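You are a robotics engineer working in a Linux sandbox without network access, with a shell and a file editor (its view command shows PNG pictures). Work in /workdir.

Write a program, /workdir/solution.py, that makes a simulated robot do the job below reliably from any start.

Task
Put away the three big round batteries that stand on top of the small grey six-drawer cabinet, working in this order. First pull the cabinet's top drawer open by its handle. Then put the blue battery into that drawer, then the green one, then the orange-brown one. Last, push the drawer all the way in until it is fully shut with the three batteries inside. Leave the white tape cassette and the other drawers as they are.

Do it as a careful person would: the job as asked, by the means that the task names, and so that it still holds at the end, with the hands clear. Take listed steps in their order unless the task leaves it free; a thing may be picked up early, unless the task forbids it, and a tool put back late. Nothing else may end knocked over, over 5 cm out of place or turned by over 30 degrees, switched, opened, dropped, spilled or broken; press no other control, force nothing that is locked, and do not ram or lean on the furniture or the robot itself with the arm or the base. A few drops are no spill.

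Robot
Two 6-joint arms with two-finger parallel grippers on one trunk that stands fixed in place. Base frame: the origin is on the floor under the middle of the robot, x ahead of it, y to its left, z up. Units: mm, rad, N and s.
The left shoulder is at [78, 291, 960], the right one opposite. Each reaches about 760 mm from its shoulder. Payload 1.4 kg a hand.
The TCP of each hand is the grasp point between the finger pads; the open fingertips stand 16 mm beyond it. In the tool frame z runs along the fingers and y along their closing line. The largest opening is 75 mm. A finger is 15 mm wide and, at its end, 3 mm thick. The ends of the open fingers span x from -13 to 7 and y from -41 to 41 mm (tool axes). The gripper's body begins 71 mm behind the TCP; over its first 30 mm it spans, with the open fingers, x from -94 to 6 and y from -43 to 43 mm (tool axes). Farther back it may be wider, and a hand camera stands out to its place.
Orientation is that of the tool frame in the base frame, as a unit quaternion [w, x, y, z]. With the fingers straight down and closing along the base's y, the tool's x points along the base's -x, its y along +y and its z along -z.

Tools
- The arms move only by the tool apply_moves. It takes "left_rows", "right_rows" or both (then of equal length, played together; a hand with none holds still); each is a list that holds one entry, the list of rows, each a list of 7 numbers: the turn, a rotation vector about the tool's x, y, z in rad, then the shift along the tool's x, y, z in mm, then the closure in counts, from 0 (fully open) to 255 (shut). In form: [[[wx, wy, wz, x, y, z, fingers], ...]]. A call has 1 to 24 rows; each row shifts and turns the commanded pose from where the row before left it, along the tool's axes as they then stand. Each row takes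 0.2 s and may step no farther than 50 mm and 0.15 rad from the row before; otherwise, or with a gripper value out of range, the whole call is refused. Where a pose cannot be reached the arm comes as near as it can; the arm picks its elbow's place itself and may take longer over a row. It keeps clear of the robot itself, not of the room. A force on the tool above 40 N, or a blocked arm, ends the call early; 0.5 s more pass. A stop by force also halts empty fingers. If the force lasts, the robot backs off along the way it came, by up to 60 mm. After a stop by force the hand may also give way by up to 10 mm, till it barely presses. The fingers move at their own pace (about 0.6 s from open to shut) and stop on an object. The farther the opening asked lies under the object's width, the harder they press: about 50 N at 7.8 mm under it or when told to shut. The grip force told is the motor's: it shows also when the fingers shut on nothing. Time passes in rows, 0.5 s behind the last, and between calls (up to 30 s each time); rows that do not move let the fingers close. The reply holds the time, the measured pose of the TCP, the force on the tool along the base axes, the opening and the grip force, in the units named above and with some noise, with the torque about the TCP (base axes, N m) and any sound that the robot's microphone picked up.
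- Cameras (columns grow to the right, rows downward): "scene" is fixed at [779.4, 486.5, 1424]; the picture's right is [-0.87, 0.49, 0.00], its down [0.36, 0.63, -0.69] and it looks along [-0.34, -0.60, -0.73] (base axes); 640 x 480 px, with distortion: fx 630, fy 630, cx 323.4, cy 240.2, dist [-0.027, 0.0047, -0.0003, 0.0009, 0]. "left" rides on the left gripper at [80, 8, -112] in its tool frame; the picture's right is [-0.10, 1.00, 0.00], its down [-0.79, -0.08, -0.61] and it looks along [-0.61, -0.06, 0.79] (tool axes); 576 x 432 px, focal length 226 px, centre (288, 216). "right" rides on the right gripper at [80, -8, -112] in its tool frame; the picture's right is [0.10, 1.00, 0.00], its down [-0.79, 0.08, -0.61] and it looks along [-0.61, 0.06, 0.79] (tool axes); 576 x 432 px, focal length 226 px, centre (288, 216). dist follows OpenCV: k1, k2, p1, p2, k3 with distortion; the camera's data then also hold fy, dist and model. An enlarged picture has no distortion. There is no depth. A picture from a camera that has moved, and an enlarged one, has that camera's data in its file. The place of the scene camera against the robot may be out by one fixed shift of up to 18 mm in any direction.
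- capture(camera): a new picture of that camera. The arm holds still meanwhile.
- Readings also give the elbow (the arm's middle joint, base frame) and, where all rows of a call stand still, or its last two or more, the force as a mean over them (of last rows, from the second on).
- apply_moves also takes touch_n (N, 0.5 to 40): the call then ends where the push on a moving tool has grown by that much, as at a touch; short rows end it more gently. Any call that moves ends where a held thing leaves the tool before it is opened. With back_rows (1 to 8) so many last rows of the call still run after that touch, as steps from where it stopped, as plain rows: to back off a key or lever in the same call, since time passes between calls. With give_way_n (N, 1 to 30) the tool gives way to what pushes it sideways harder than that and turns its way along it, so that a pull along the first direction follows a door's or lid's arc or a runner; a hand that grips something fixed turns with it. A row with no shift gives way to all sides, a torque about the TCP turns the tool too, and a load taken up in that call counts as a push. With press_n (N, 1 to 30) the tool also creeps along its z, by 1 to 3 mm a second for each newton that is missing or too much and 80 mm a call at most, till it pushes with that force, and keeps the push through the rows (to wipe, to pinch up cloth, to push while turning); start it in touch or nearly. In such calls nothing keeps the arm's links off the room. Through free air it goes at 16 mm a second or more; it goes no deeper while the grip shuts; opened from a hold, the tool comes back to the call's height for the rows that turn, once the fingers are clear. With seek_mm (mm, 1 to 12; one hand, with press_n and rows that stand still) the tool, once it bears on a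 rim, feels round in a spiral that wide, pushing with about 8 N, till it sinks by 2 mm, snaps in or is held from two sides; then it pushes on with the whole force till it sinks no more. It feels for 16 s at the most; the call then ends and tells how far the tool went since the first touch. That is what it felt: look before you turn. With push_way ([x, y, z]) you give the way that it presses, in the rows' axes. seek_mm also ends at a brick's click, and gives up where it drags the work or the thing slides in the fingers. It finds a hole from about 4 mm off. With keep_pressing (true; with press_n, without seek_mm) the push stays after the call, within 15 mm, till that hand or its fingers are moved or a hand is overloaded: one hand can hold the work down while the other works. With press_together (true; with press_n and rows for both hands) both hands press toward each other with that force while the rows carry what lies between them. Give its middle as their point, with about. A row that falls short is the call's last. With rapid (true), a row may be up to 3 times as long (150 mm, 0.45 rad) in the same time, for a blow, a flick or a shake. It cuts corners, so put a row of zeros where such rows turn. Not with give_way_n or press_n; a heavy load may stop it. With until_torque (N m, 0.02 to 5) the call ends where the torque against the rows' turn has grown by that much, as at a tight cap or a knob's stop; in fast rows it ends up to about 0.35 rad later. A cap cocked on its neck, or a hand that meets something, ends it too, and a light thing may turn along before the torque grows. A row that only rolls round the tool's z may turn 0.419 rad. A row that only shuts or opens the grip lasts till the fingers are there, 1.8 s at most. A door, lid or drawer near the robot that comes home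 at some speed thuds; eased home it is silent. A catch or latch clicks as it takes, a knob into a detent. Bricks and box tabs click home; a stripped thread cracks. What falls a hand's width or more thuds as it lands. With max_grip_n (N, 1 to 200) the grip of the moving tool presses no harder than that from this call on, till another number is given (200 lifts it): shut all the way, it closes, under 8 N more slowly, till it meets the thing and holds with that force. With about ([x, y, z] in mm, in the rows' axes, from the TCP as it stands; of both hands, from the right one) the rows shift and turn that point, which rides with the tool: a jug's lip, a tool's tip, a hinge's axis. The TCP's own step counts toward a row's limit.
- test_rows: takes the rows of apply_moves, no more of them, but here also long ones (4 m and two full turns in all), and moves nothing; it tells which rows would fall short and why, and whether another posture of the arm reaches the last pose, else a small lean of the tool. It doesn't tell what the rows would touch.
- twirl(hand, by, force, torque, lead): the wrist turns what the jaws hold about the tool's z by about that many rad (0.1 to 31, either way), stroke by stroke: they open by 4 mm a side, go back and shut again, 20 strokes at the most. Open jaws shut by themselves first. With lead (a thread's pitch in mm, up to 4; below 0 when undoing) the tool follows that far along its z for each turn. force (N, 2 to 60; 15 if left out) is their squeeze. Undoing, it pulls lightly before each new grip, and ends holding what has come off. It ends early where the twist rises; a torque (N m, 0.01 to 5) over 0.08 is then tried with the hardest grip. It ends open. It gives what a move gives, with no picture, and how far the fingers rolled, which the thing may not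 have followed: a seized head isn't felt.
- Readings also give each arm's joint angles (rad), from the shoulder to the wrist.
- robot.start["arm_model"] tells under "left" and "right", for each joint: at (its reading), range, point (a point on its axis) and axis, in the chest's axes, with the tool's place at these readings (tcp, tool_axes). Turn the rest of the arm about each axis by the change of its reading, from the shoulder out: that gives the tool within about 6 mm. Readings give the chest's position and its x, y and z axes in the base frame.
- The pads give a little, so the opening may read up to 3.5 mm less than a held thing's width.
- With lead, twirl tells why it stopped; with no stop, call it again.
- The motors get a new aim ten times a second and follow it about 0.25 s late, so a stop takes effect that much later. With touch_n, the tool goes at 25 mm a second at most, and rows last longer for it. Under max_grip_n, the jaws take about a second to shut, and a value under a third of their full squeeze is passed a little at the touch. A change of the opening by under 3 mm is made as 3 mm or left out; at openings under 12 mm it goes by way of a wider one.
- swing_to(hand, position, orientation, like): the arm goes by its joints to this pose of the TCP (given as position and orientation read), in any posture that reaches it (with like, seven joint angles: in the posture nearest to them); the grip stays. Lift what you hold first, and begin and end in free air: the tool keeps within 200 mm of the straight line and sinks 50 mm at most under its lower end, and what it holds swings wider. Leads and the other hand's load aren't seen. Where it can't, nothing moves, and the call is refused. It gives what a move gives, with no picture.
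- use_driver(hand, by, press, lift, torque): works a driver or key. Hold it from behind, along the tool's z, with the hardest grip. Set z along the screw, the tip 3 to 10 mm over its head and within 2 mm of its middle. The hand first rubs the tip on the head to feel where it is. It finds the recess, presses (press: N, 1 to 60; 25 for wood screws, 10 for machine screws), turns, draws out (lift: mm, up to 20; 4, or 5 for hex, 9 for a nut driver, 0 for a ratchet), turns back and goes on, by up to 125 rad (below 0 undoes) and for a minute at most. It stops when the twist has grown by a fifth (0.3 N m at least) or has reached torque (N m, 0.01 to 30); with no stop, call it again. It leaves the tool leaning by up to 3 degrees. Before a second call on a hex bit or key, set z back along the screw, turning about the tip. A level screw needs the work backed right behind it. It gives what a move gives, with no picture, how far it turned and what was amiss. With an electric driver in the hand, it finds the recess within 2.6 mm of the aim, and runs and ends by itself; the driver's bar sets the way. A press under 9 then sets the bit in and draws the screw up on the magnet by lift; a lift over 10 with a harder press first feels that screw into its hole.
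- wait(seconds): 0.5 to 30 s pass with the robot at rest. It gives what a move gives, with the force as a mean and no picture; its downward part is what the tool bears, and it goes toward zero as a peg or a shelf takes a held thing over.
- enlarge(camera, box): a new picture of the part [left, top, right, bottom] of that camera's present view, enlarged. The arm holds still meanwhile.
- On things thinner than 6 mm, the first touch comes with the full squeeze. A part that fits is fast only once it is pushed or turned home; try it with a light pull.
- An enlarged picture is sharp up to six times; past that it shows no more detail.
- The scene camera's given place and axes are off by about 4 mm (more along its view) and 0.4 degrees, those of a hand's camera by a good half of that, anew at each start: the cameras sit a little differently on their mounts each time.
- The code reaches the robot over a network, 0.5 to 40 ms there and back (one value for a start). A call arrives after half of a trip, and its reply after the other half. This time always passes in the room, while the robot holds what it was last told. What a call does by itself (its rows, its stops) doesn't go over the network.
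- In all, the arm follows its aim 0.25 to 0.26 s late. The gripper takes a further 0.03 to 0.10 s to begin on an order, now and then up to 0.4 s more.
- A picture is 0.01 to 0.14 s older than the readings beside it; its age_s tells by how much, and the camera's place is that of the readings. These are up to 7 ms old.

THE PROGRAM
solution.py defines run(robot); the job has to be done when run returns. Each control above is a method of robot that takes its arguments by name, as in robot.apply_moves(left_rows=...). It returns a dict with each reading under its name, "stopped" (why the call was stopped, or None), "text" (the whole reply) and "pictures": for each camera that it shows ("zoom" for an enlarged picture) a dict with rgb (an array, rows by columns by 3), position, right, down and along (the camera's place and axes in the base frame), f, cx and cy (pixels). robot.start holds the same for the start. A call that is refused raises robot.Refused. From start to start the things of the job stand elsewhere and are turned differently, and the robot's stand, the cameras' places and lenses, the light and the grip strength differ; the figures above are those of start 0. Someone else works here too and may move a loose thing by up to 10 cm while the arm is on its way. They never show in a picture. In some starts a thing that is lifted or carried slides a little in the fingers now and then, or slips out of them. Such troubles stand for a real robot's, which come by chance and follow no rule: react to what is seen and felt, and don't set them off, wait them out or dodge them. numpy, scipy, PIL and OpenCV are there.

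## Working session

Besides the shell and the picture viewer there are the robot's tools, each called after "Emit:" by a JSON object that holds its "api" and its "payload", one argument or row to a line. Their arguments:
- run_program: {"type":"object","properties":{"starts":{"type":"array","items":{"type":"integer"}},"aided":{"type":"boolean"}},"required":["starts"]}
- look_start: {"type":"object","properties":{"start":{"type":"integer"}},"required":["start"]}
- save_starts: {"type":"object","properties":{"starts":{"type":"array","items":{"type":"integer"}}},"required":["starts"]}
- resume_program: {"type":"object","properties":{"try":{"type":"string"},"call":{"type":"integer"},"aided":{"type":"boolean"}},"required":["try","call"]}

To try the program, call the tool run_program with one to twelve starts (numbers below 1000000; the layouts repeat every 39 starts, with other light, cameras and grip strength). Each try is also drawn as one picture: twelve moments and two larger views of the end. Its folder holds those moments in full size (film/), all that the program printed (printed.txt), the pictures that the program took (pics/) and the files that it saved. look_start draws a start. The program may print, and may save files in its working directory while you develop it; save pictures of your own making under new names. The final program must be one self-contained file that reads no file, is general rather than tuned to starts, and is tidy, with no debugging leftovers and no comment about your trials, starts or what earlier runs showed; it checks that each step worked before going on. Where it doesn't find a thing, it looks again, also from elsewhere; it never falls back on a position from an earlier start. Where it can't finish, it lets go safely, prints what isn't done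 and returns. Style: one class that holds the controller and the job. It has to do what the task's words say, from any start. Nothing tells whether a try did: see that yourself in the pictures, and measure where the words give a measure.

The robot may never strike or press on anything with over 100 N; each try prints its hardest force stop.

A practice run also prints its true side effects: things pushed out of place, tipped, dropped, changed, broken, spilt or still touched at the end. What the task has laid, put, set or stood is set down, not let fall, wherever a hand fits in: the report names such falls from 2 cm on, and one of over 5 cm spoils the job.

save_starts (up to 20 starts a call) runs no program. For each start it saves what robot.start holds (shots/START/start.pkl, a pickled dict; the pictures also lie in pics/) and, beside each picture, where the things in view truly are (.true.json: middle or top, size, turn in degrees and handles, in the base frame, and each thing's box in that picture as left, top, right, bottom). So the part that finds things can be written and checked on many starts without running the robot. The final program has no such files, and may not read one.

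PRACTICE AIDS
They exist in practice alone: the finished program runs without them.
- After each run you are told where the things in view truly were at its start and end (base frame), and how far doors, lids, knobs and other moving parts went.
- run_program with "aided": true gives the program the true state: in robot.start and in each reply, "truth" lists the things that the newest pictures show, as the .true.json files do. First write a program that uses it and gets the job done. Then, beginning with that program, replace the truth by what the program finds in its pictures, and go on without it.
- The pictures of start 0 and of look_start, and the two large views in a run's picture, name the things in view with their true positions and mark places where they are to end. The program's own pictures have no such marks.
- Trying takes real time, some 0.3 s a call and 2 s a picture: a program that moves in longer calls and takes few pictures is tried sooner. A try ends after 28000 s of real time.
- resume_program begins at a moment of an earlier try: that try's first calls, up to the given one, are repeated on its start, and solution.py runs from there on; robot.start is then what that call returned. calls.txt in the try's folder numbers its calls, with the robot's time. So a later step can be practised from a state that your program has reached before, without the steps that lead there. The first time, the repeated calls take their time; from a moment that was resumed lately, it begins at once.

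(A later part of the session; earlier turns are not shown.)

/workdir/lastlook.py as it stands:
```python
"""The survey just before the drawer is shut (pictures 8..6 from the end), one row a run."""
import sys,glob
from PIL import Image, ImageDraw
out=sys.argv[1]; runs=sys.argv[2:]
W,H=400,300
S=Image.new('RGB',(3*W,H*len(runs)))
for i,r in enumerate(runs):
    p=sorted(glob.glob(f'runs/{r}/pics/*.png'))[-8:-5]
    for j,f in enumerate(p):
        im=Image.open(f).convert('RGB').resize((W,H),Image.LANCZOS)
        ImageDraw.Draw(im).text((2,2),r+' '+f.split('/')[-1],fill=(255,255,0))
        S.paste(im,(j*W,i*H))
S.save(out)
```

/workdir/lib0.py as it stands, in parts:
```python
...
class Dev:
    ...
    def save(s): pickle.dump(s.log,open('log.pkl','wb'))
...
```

View /workdir/v/l1.png

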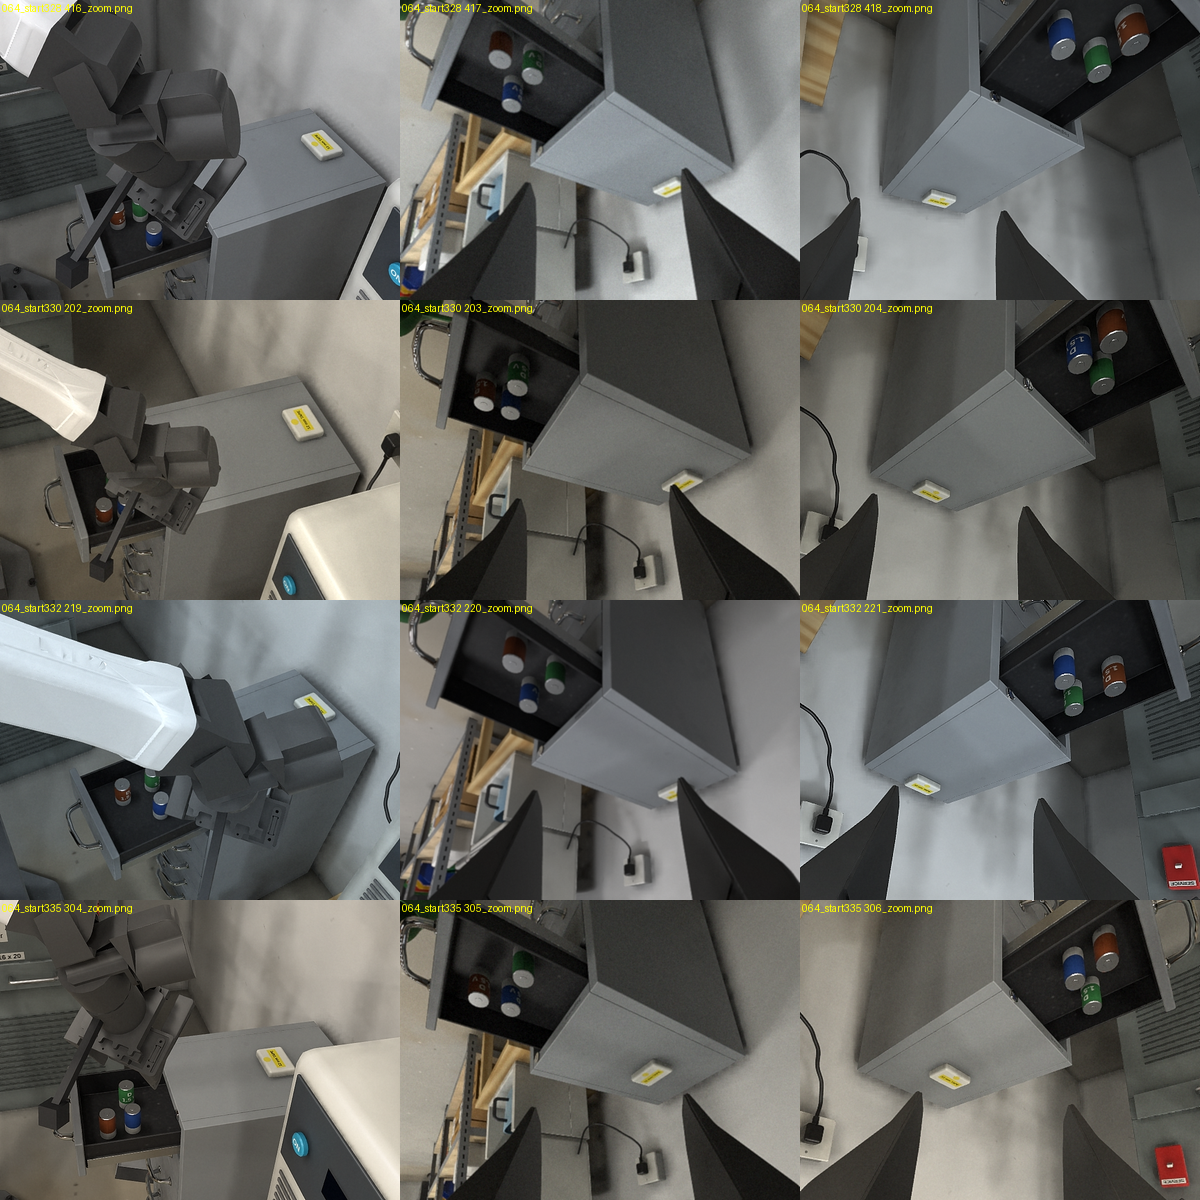

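View /workdir/v/s1.png

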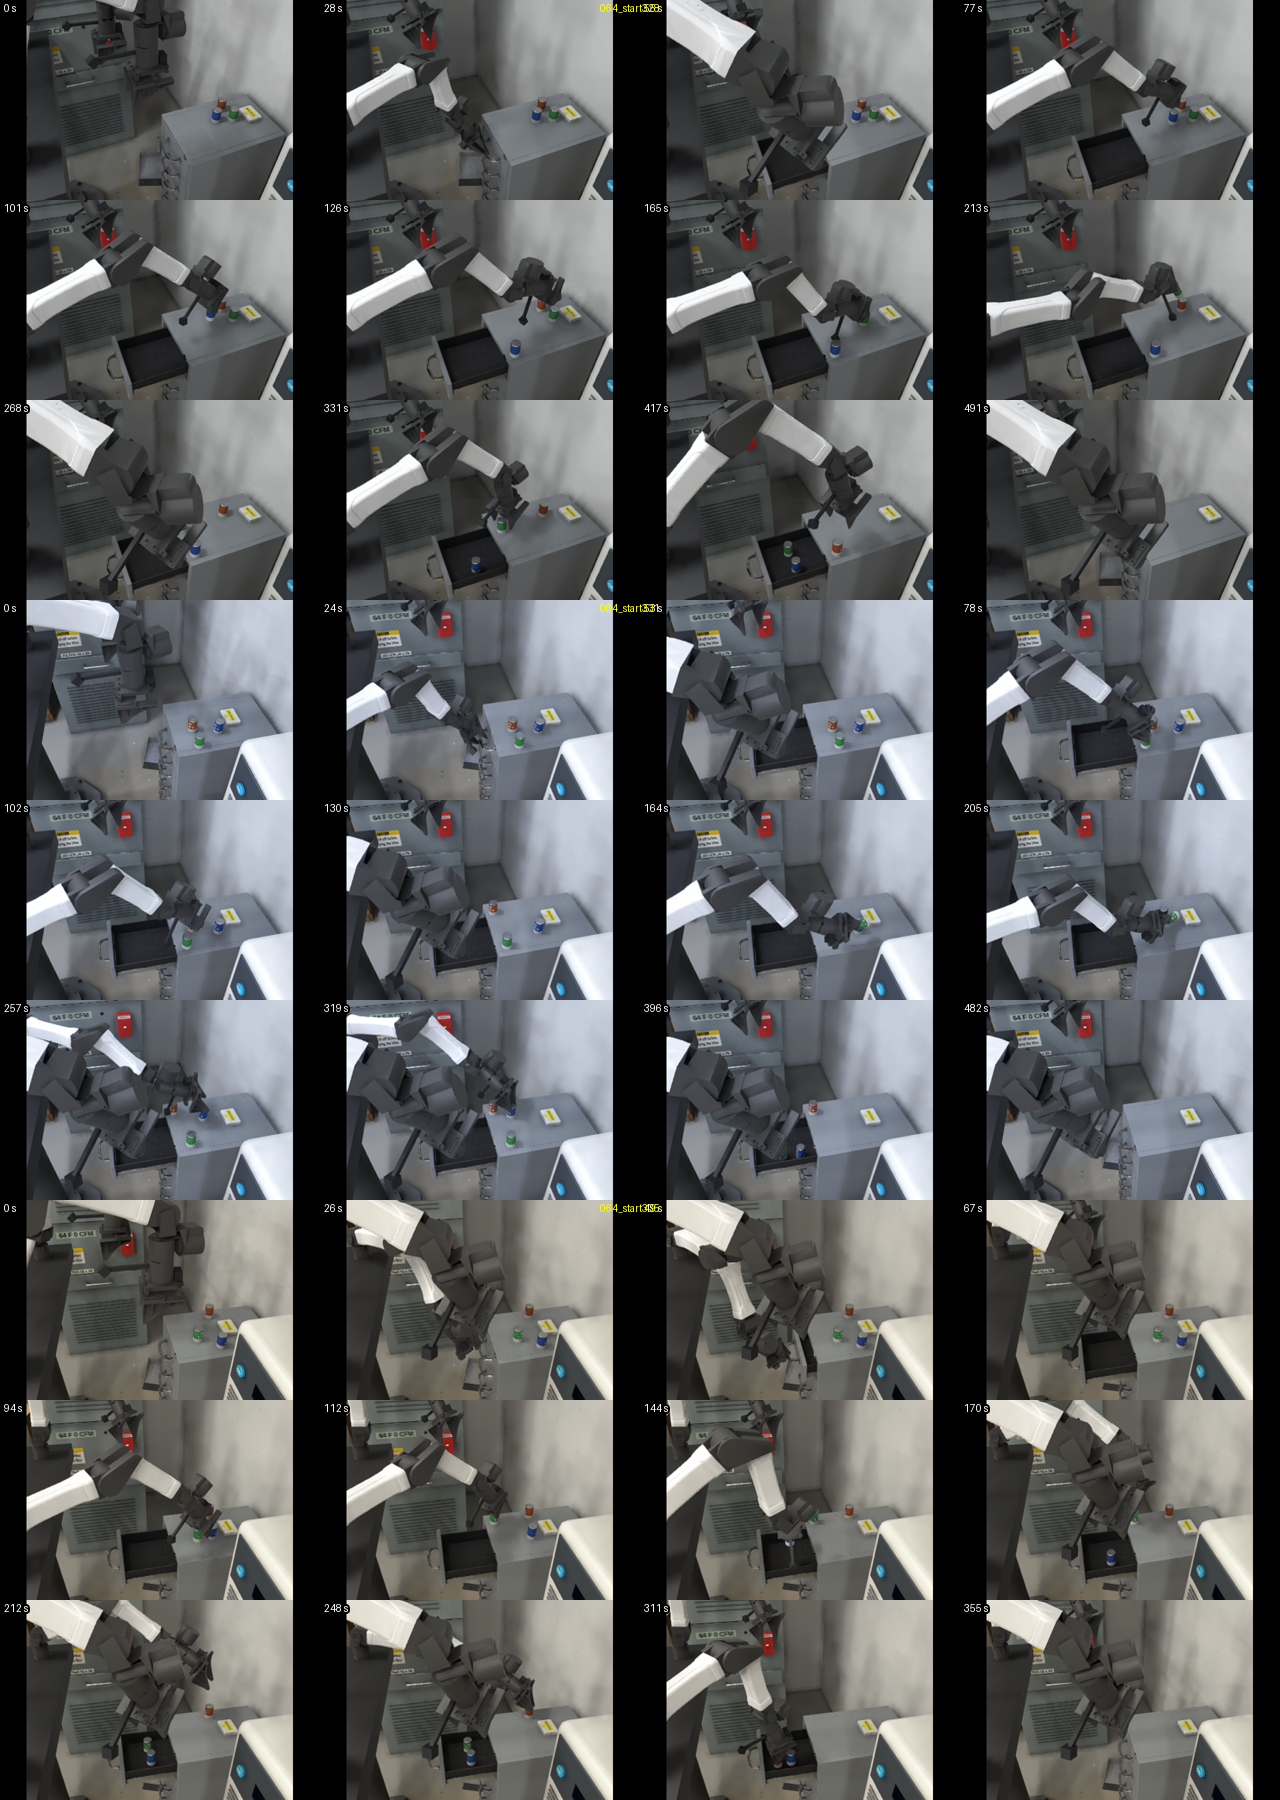

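```bash
cd /workdir && awk '{d=$2-p; p=$2; printf "%s:%s:%.1f ", $1, substr($4,1,3), d}' runs/064_start335/calls.txt | cut -c1-900; echo; echo; awk '{d=$2-p; p=$2; printf "%s:%s:%.1f ", $1, substr($4,1,3), d}' runs/064_start334/calls.txt | cut -c1-700; echo;  awk '{d=$2-p; p=$2; printf "%s:%s:%.1f ", $1, substr($4,1,3), d}' runs/064_start334/calls.txt | rev | cut -c1-300 | rev; echo; awk '{d=$2-p; p=$2; printf "%s:%s:%.1f ", $1, substr($4,1,3), d}' runs/064_start335/calls.txt | rev | cut -c1-300 | rev
```

```text
1:app:2.6 2:app:2.4 3:enl:0.0 4:enl:0.0 5:enl:0.0 6:tes:9.0 7:app:2.1 8:tes:0.0 9:app:2.1 10:enl:0.0 11:enl:0.4 12:enl:0.3 13:tes:1.6 14:tes:0.0 15:tes:0.1 16:tes:0.0 17:tes:0.0 18:tes:0.0 19:tes:0.0 20:tes:0.0 21:tes:0.0 22:tes:0.0 23:tes:0.0 24:tes:0.0 25:tes:0.0 26:app:3.2 27:cap:0.0 28:app:2.5 29:cap:0.0 30:app:1.6 31:app:1.8 32:app:1.3 33:app:1.5 34:app:3.1 35:app:2.0 36:app:1.9 37:app:1.9 38:app:1.9 39:app:1.9 40:app:2.0 41:app:1.9 42:app:5.3 43:app:0.7 44:app:1.4 45:app:1.5 46:app:1.9 47:app:1.5 48:app:2.2 49:tes:0.0 50:app:3.3 51:enl:0.0 52:enl:0.2 53:enl:0.3 54:tes:0.3 55:app:1.3 56:enl:0.0 57:enl:0.2 58:enl:0.2 59:tes:1.4 60:app:3.7 61:app:1.6 62:cap:0.0 63:enl:0.2 64:app:2.4 65:tes:0.0 66:app:3.7 67:enl:0.0 68:enl:0.2 69:enl:0.2 70:tes:2.7 71:app:3.5 72:app:1.5 73:cap:0.1 74:enl:0.1 75:enl:1.2 76:app:2.4 77:enl:0.0 78:app:1.4 79:app:1.7 80:app:2.1 81:app:2.0 82:enl:0.0 83:tes:


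1:app:2.6 2:app:2.2 3:enl:0.0 4:enl:0.1 5:enl:0.0 6:tes:2.9 7:app:2.2 8:tes:0.0 9:app:2.1 10:enl:0.1 11:enl:0.3 12:enl:0.3 13:tes:2.0 14:tes:0.0 15:tes:0.0 16:tes:0.0 17:tes:0.1 18:tes:0.0 19:tes:0.0 20:tes:0.0 21:tes:0.1 22:tes:0.0 23:tes:0.0 24:tes:0.1 25:app:3.1 26:cap:0.0 27:app:2.5 28:cap:0.1 29:app:1.7 30:app:1.9 31:app:1.4 32:app:1.5 33:app:3.1 34:app:2.0 35:app:1.9 36:app:1.9 37:app:1.9 38:app:2.0 39:app:5.3 40:app:1.3 41:app:1.6 42:app:1.9 43:app:1.5 44:app:2.2 45:tes:0.0 46:app:3.1 47:enl:0.1 48:enl:0.1 49:enl:0.3 50:tes:0.3 51:app:1.3 52:enl:0.0 53:enl:0.2 54:enl:0.2 55:tes:1.6 56:app:3.6 57:app:1.5 58:cap:0.0 59:enl:0.2 60:enl:0.7 61:app:2.4 62:enl:0.0 63:app:1.4 64:app:1.3 65:ap

bash: rev: command not found
bash: rev: command not found
bash: rev: command not found
bash: rev: command not found
```

```bash
cd /workdir && cp solution.py ckpt/final_solution.py && printf 'def run(robot):\n    print(robot.start["stopped"])\n    print(robot.start["text"][:900])\n' > solution.py
```

```text
(no output)
```

Emit:
{"api": "resume_program", "payload": {
  "try": "064_start335",
  "call": 283
}}

```text
start 335: the program ran to its end; ended at 343 s after 0 calls; force stops 1, the hardest at 40 N; side effects: paper drawers drawer6 is still touched; picture: runs/065_start335/film.png
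truly, at the start (base frame, mm): top manuals cabinet drawer middle [648.0, -20.0, 537.0], slid to 0.0 (shut 0.0, open 315.0); d cell middle [705.0, -108.0, 650.0], turned 66.0 degrees; d cell middle [629.0, -57.0, 650.0], turned 39.0 degrees; d cell middle [721.0, 73.0, 650.0], turned -125.0 degrees; dehumidifier power button middle [562.0, -465.0, 920.0], slid to -0.0 (shut 0.0, open 4.0)
truly, at the end (base frame, mm): top manuals cabinet drawer middle [648.0, -20.0, 537.0], slid to -0.0 (shut 0.0, open 315.0); d cell middle [658.0, 31.0, 545.0], turned 19.0 degrees; d cell middle [606.0, -46.0, 545.0], turned 176.0 degrees; second manuals cabinet drawer middle [648.0, -20.0, 441.0], slid to 0.0 (shut 0.0, open 315.0); third manuals cabinet drawer middle [648.0, -20.0, 345.0], slid to 0.0 (shut 0.0, open 315.0); new label tape cassette middle [768.0, -20.0, 630.0], turned 90.0 degrees; furnace service switch middle [425.0, 548.0, 780.0], turned to 50.0 degrees (shut 0.0, open 50.0); fourth manuals cabinet drawer middle [648.0, -20.0, 249.0], slid to 0.0 (shut 0.0, open 315.0); fifth manuals cabinet drawer middle [648.0, -20.0, 153.0], slid to 0.0 (shut 0.0, open 315.0); furnace burner door middle [248.0, 593.0, 1160.0], turned to 0.0 degrees (shut 0.0, open 100.0)
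truly, parts that move: top manuals cabinet drawer slides from 0 (shut) to 315 (open) mm: 0 at the start, 0 to 204.9 on the way, -0 at the end; dehumidifier power button slides from 0 (shut) to 4 (open) mm: -0 at the start, -0 to -0 on the way, -0 at the end; furnace service switch turns from 0 (shut) to 50 (open) degrees: 50 at the start, 50 to 50 on the way, 50 at the end; furnace burner door turns from 0 (shut) to 100 (open) degrees: 0 at the start, 0 to 0 on the way, 0 at the end; second manuals cabinet drawer slides from 0 (shut) to 315 (open) mm: 0 at the start, 0 to 0 on the way, 0 at the end; third manuals cabinet drawer slides from 0 (shut) to 315 (open) mm: 0 at the start, 0 to 0 on the way, 0 at the end; fourth manuals cabinet drawer slides from 0 (shut) to 315 (open) mm: 0 at the start, 0 to 0 on the way, 0 at the end; fifth manuals cabinet drawer slides from 0 (shut) to 315 (open) mm: 0 at the start, 0 to 0 on the way, 0 at the end
None
time: 342.6
left_position: [413.2, 269.5, 923.2]
left_orientation: [0.27, 0.406, 0.864, -0.124]
left_ft_force: [0.1, -0.6, 0.1]
left_mean force: [-0.09, -0.15, -0.2]
left_torque: [0.01, 0.03, 0.0]
left_width: 75.0
left_finger_force: 0.0
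left_joint angles: [-0.044, 0.093, 0.0, 1.998, 0.651, 1.105, -0.826]
left_elbow: [103.9, 302.1, 1223.0]
right_position: [488.9, -15.3, 557.9]
right_orientation: [-0.223, 0.681, -0.664, 0.213]
right_ft_force: [-5.1, -4.6, 4.5]
right_mean force: [-5.92, -4.88, 5.18]
right_torque: [0.21, -0.17, 0.06]
right_width: 11.8
right_finger_force: 54.1
right_joint angles: [0.778, 1.552, 0.0, 1.22, -0.12, 1.979, -0.923]
right_elbow: [262.1, -101.0, 965.0]
right joints allow a turn about the tool's z of: [3.142, -1.047]
chest position: [-0.0, -0.2, 960.0]
chest axes: [[1.0, 0.0, 0.0001], [0.0, 1.0, 0.0], [-0.0001, 0.0, 1.0]]
stops so far: 1, the hardest at 40 N
```

```bash
cd /workdir && cp ckpt/final_solution.py solution.py && md5sum solution.py
```

```text
87e139e5d1ed665f60dce2489bbfc122  solution.py
```

```bash
cd /workdir && printf 'def run(robot):\n    print(robot.start["stopped"])\n    print([l for l in robot.start["text"].splitlines() if l.startswith(("stops", "right_ft", "right_pos", "right_width", "sound"))])\n' > solution.py
```

```text
(no output)
```

Emit:
{"api": "resume_program", "payload": {
  "try": "064_start335",
  "call": 282
}}

```text
start 335: the program ran to its end; ended at 341 s after 0 calls; force stops 1, the hardest at 40 N; side effects: paper drawers drawer6 is still touched; picture: runs/066_start335/film.png
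truly, at the start (base frame, mm): top manuals cabinet drawer middle [648.0, -20.0, 537.0], slid to 0.0 (shut 0.0, open 315.0); d cell middle [705.0, -108.0, 650.0], turned 66.0 degrees; d cell middle [629.0, -57.0, 650.0], turned 39.0 degrees; d cell middle [721.0, 73.0, 650.0], turned -125.0 degrees; dehumidifier power button middle [562.0, -465.0, 920.0], slid to -0.0 (shut 0.0, open 4.0)
truly, at the end (base frame, mm): top manuals cabinet drawer middle [647.0, -20.0, 537.0], slid to 0.2 (shut 0.0, open 315.0); d cell middle [658.0, 31.0, 545.0], turned 19.0 degrees; d cell middle [606.0, -46.0, 545.0], turned 176.0 degrees; second manuals cabinet drawer middle [648.0, -20.0, 441.0], slid to 0.0 (shut 0.0, open 315.0); third manuals cabinet drawer middle [648.0, -20.0, 345.0], slid to 0.0 (shut 0.0, open 315.0); new label tape cassette middle [768.0, -20.0, 630.0], turned 90.0 degrees; furnace service switch middle [425.0, 548.0, 780.0], turned to 50.0 degrees (shut 0.0, open 50.0); fourth manuals cabinet drawer middle [648.0, -20.0, 249.0], slid to 0.0 (shut 0.0, open 315.0); fifth manuals cabinet drawer middle [648.0, -20.0, 153.0], slid to 0.0 (shut 0.0, open 315.0); furnace burner door middle [248.0, 593.0, 1160.0], turned to 0.0 degrees (shut 0.0, open 100.0)
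truly, parts that move: top manuals cabinet drawer slides from 0 (shut) to 315 (open) mm: 0 at the start, 0 to 204.9 on the way, 0.2 at the end; dehumidifier power button slides from 0 (shut) to 4 (open) mm: -0 at the start, -0 to -0 on the way, -0 at the end; furnace service switch turns from 0 (shut) to 50 (open) degrees: 50 at the start, 50 to 50 on the way, 50 at the end; furnace burner door turns from 0 (shut) to 100 (open) degrees: 0 at the start, 0 to 0 on the way, 0 at the end; second manuals cabinet drawer slides from 0 (shut) to 315 (open) mm: 0 at the start, 0 to 0 on the way, 0 at the end; third manuals cabinet drawer slides from 0 (shut) to 315 (open) mm: 0 at the start, 0 to 0 on the way, 0 at the end; fourth manuals cabinet drawer slides from 0 (shut) to 315 (open) mm: 0 at the start, 0 to 0 on the way, 0 at the end; fifth manuals cabinet drawer slides from 0 (shut) to 315 (open) mm: 0 at the start, 0 to 0 on the way, 0 at the end
stopped in row 24 (right hand): the force on the tool passed its limit at 40 N (the readings are from after the stop); the commanded pose is now the measured one
['right_position: [487.3, -13.5, 558.2]', 'right_ft_force: [0.5, -0.5, -0.9]', 'right_width: 11.8', 'stops so far: 1, the hardest at 40 N']
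```

```bash
cd /workdir && cp ckpt/final_solution.py solution.py && md5sum solution.py
```

```text
87e139e5d1ed665f60dce2489bbfc122  solution.py
```

```bash
cd /workdir && md5sum solution.py ckpt/final_solution.py runs/062_start300/solution.py && wc -l solution.py
```

```text
87e139e5d1ed665f60dce2489bbfc122  solution.py
87e139e5d1ed665f60dce2489bbfc122  ckpt/final_solution.py
87e139e5d1ed665f60dce2489bbfc122  runs/062_start300/solution.py
1761 solution.py
```

Emit:
{"api": "run_program", "payload": {
  "starts": [336,337,338]
}}

```text
start 336: the program ran to its end; ended at 220 s after 184 calls; force stops 0; side effects: none; picture: runs/067_start336/film.png
truly, at the start (base frame, mm): top manuals cabinet drawer middle [648.0, -20.0, 537.0], slid to 0.0 (shut 0.0, open 315.0); d cell middle [549.0, -136.0, 650.0], turned 179.0 degrees; d cell middle [616.0, -7.0, 650.0], turned 86.0 degrees; d cell middle [554.0, -32.0, 650.0], turned -42.0 degrees; dehumidifier power button middle [562.0, -465.0, 920.0], slid to -0.0 (shut 0.0, open 4.0)
truly, at the end (base frame, mm): top manuals cabinet drawer middle [648.0, -20.0, 537.0], slid to 0.0 (shut 0.0, open 315.0); d cell middle [672.0, -72.0, 545.0], turned -150.0 degrees; d cell middle [675.0, -14.0, 545.0], turned 122.0 degrees; d cell middle [672.0, 41.0, 545.0], turned 0.0 degrees; dehumidifier power button middle [562.0, -465.0, 920.0], slid to -0.0 (shut 0.0, open 4.0); furnace service switch middle [425.0, 548.0, 780.0], turned to 50.0 degrees (shut 0.0, open 50.0); furnace burner door middle [248.0, 593.0, 1160.0], turned to 0.0 degrees (shut 0.0, open 100.0)
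truly, parts that move: top manuals cabinet drawer slides from 0 (shut) to 315 (open) mm: 0 at the start, 0 to 221.5 on the way, 0 at the end; dehumidifier power button slides from 0 (shut) to 4 (open) mm: -0 at the start, -0 to -0 on the way, -0 at the end; furnace service switch turns from 0 (shut) to 50 (open) degrees: 50 at the start, 50 to 50 on the way, 50 at the end; furnace burner door turns from 0 (shut) to 100 (open) degrees: 0 at the start, 0 to 0 on the way, 0 at the end; second manuals cabinet drawer slides from 0 (shut) to 315 (open) mm: 0 at the start, 0 to 0 on the way, 0 at the end; third manuals cabinet drawer slides from 0 (shut) to 315 (open) mm: 0 at the start, 0 to 0 on the way, 0 at the end; fourth manuals cabinet drawer slides from 0 (shut) to 315 (open) mm: 0 at the start, 0 to 0 on the way, 0 at the end; fifth manuals cabinet drawer slides from 0 (shut) to 315 (open) mm: 0 at the start, 0 to 0 on the way, 0 at the end
Done: open the top drawer.
Done: put the blue battery in.
Done: put the green battery in.
Done: put the orange-brown battery in.
Done: shut the drawer.

start 337: the program ran to its end; ended at 244 s after 193 calls; force stops 0; side effects: none; picture: runs/067_start337/film.png
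truly, at the start (base frame, mm): top manuals cabinet drawer middle [698.0, 30.0, 537.0], slid to 0.0 (shut 0.0, open 315.0); d cell middle [674.0, 12.0, 650.0], turned -162.0 degrees; d cell middle [705.0, 132.0, 650.0], turned 23.0 degrees; d cell middle [639.0, 82.0, 650.0], turned -112.0 degrees; dehumidifier power button middle [612.0, -415.0, 920.0], slid to -0.0 (shut 0.0, open 4.0)
truly, at the end (base frame, mm): top manuals cabinet drawer middle [698.0, 30.0, 537.0], slid to 0.0 (shut 0.0, open 315.0); d cell middle [773.0, 74.0, 545.0], turned -173.0 degrees; d cell middle [712.0, 25.0, 545.0], turned 6.0 degrees; d cell middle [719.0, -20.0, 545.0], turned -69.0 degrees; furnace service switch middle [475.0, 598.0, 780.0], turned to 50.0 degrees (shut 0.0, open 50.0); furnace burner door middle [298.0, 643.0, 1160.0], turned to 0.0 degrees (shut 0.0, open 100.0)
truly, parts that move: top manuals cabinet drawer slides from 0 (shut) to 315 (open) mm: 0 at the start, 0 to 244.4 on the way, 0 at the end; dehumidifier power button slides from 0 (shut) to 4 (open) mm: -0 at the start, -0 to -0 on the way, -0 at the end; furnace burner door turns from 0 (shut) to 100 (open) degrees: 0 at the start, 0 to 0 on the way, 0 at the end; second manuals cabinet drawer slides from 0 (shut) to 315 (open) mm: 0 at the start, 0 to 0 on the way, 0 at the end; third manuals cabinet drawer slides from 0 (shut) to 315 (open) mm: 0 at the start, 0 to 0 on the way, 0 at the end; fourth manuals cabinet drawer slides from 0 (shut) to 315 (open) mm: 0 at the start, 0 to 0 on the way, 0 at the end; fifth manuals cabinet drawer slides from 0 (shut) to 315 (open) mm: 0 at the start, 0 to 0 on the way, 0 at the end; furnace service switch turns from 0 (shut) to 50 (open) degrees: 50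 at the start, 50 to 50 on the way, 50 at the end
Done: open the top drawer.
Done: put the blue battery in.
Done: put the green battery in.
Done: put the orange-brown battery in.
Done: shut the drawer.

start 338: the program ran to its end; ended at 238 s after 198 calls; force stops 0; side effects: none; picture: runs/067_start338/film.png
truly, at the start (base frame, mm): top manuals cabinet drawer middle [507.0, 338.0, 537.0], slid to 0.0 (shut 0.0, open 315.0); d cell middle [633.0, 329.0, 650.0], turned 18.0 degrees; d cell middle [713.0, 385.0, 650.0], turned 8.0 degrees; d cell middle [489.0, 376.0, 650.0], turned -89.0 degrees; furnace service switch middle [-52.0, 582.0, 780.0], turned to 50.0 degrees (shut 0.0, open 50.0)
truly, at the end (base frame, mm): top manuals cabinet drawer middle [507.0, 338.0, 537.0], slid to 0.0 (shut 0.0, open 315.0); d cell middle [502.0, 405.0, 545.0], turned -41.0 degrees; d cell middle [600.0, 354.0, 545.0], turned 19.0 degrees; d cell middle [545.0, 330.0, 531.0], turned -95.0 degrees; furnace service switch middle [-52.0, 582.0, 780.0], turned to 50.0 degrees (shut 0.0, open 50.0); dehumidifier power button middle [761.0, -38.0, 920.0], slid to -0.0 (shut 0.0, open 4.0)
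truly, parts that move: top manuals cabinet drawer slides from 0 (shut) to 315 (open) mm: 0 at the start, 0 to 244.8 on the way, 0 at the end; furnace service switch turns from 0 (shut) to 50 (open) degrees: 50 at the start, 50 to 50 on the way, 50 at the end; dehumidifier power button slides from 0 (shut) to 4 (open) mm: -0 at the start, -0 to -0 on the way, -0 at the end; second manuals cabinet drawer slides from 0 (shut) to 315 (open) mm: 0 at the start, 0 to 0 on the way, 0 at the end; third manuals cabinet drawer slides from 0 (shut) to 315 (open) mm: 0 at the start, 0 to 0 on the way, 0 at the end; fourth manuals cabinet drawer slides from 0 (shut) to 315 (open) mm: 0 at the start, 0 to 0 on the way, 0 at the end; fifth manuals cabinet drawer slides from 0 (shut) to 315 (open) mm: 0 at the start, 0 to 0 on the way, 0 at the end
Done: open the top drawer.
Done: put the blue battery in.
Done: put the green battery in.
An attempt was broken off: the left arm was stopped: stopped in row 6 (left hand): the held thing left the tool; the commanded pose is now the measured one.
Done: put the orange-brown battery in.
Done: shut the drawer.
```

```bash
cd /workdir && python3 lastlook.py v/l1.png 067_start338 && python3 - <<'E'
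import glob
from PIL import Image, ImageDraw
runs=['064_start329','064_start330','064_start332','064_start333','064_start334','067_start336','067_start337','067_start338']
W,H=213,160
S=Image.new('RGB',(7*W,H*len(runs)))
for i,r in enumerate(runs):
    fs=sorted(glob.glob(f'runs/{r}/film/*.png'))[5:12]
    for j,f in enumerate(fs):
        im=Image.open(f).convert('RGB').resize((W,H),Image.LANCZOS)
        ImageDraw.Draw(im).text((2,2),r[-3:]+' '+f.split('_')[-1][:-4],fill=(255,255,0))
        S.paste(im,(j*W,i*H))
S.save('v/s1.png')
E
grep -l "broken off" runs/06[2347]_*/printed.txt; md5sum solution.py
```

```text
runs/063_start317/printed.txt
runs/063_start318/printed.txt
runs/067_start338/printed.txt
87e139e5d1ed665f60dce2489bbfc122  solution.py
```

View /workdir/v/l1.png

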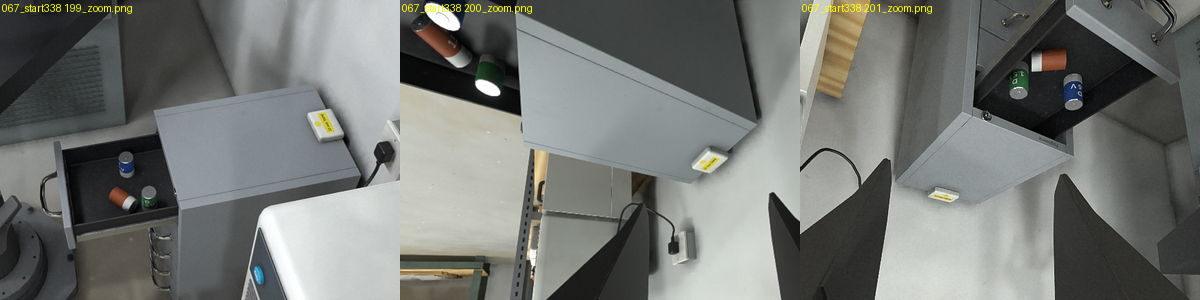

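View /workdir/v/s1.png

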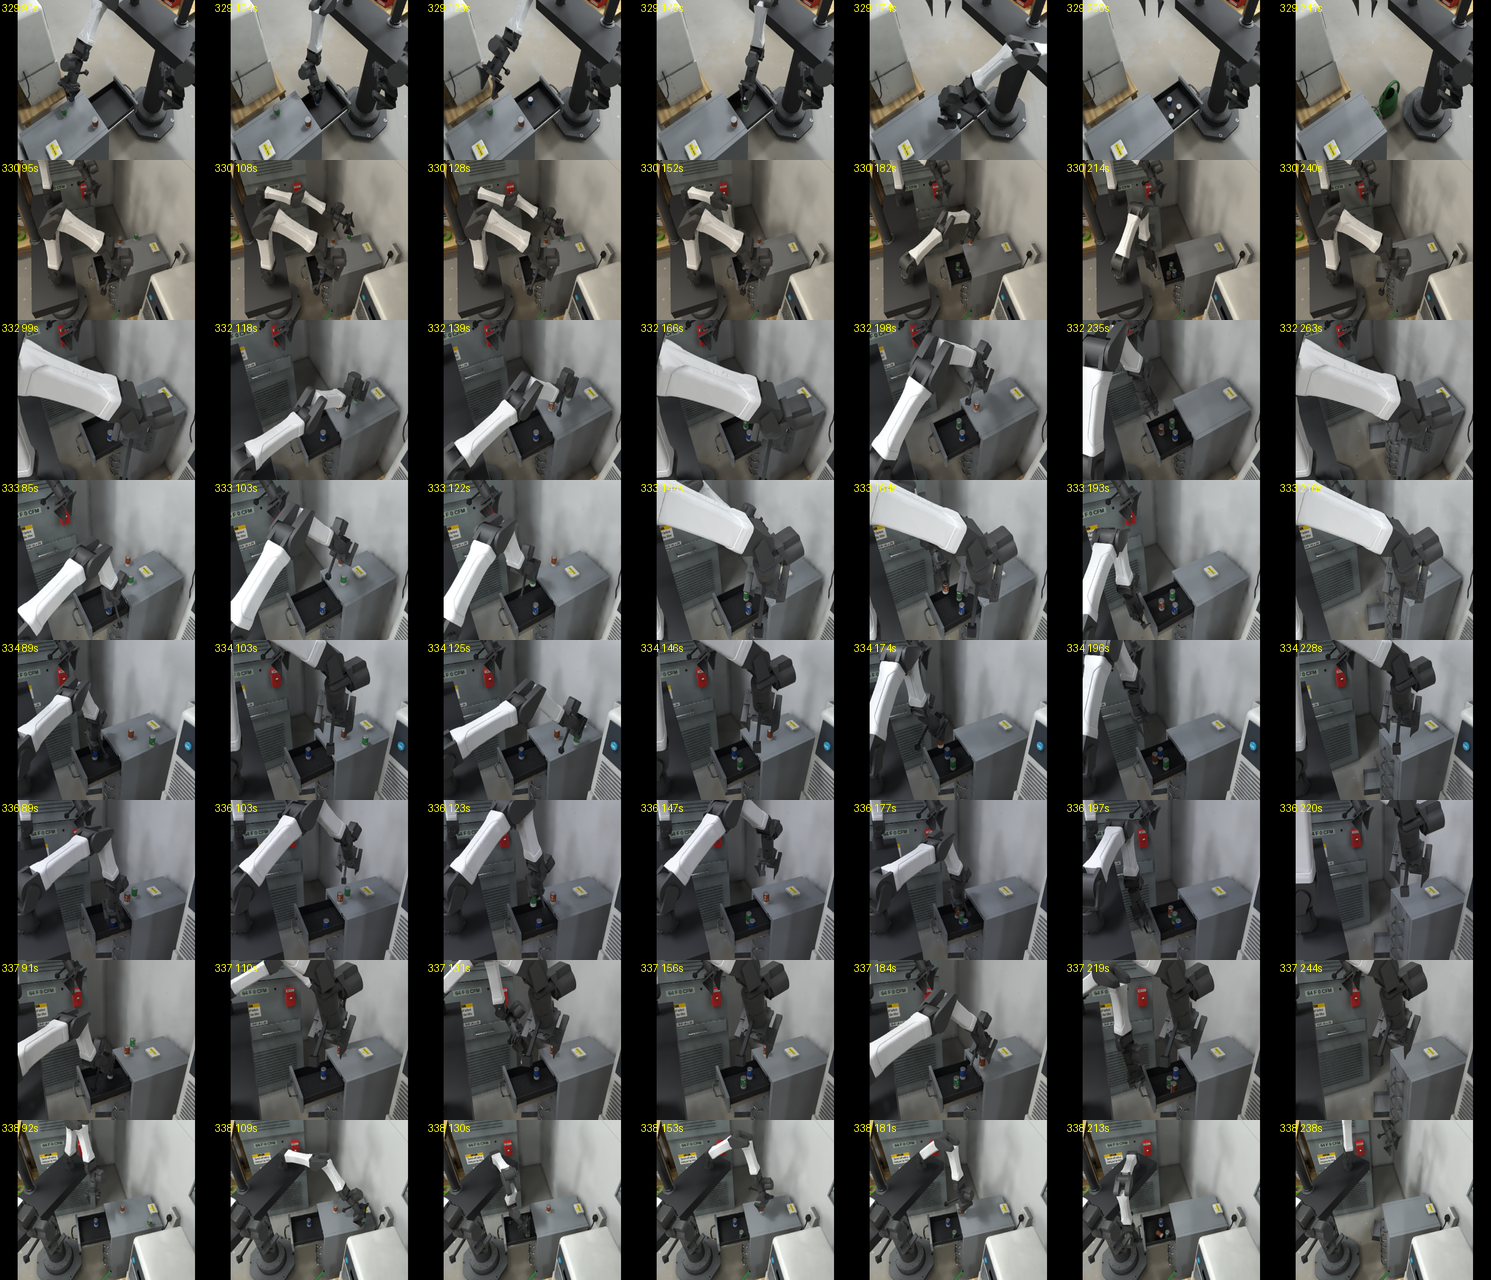

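```bash
cd /workdir && python3 - <<'E'
import glob
from PIL import Image, ImageDraw
fs=sorted(glob.glob('runs/063_start318/pics/*.png'))[-29:-8]
W,H=200,150
S=Image.new('RGB',(7*W,3*H))
for k,f in enumerate(fs):
    im=Image.open(f).convert('RGB').resize((W,H),Image.LANCZOS)
    ImageDraw.Draw(im).text((2,2),f.split('/')[-1][:-4],fill=(255,255,0))
    S.paste(im,(k%7*W,k//7*H))
S.save('v/s2.png')
E
```

```text
(no output)
```

View /workdir/v/s2.png

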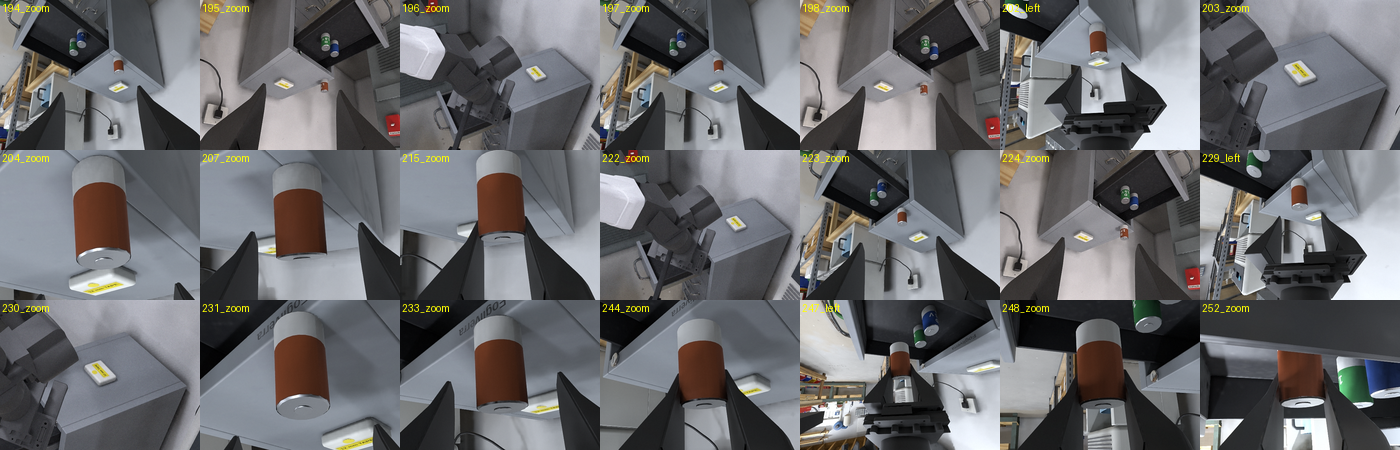

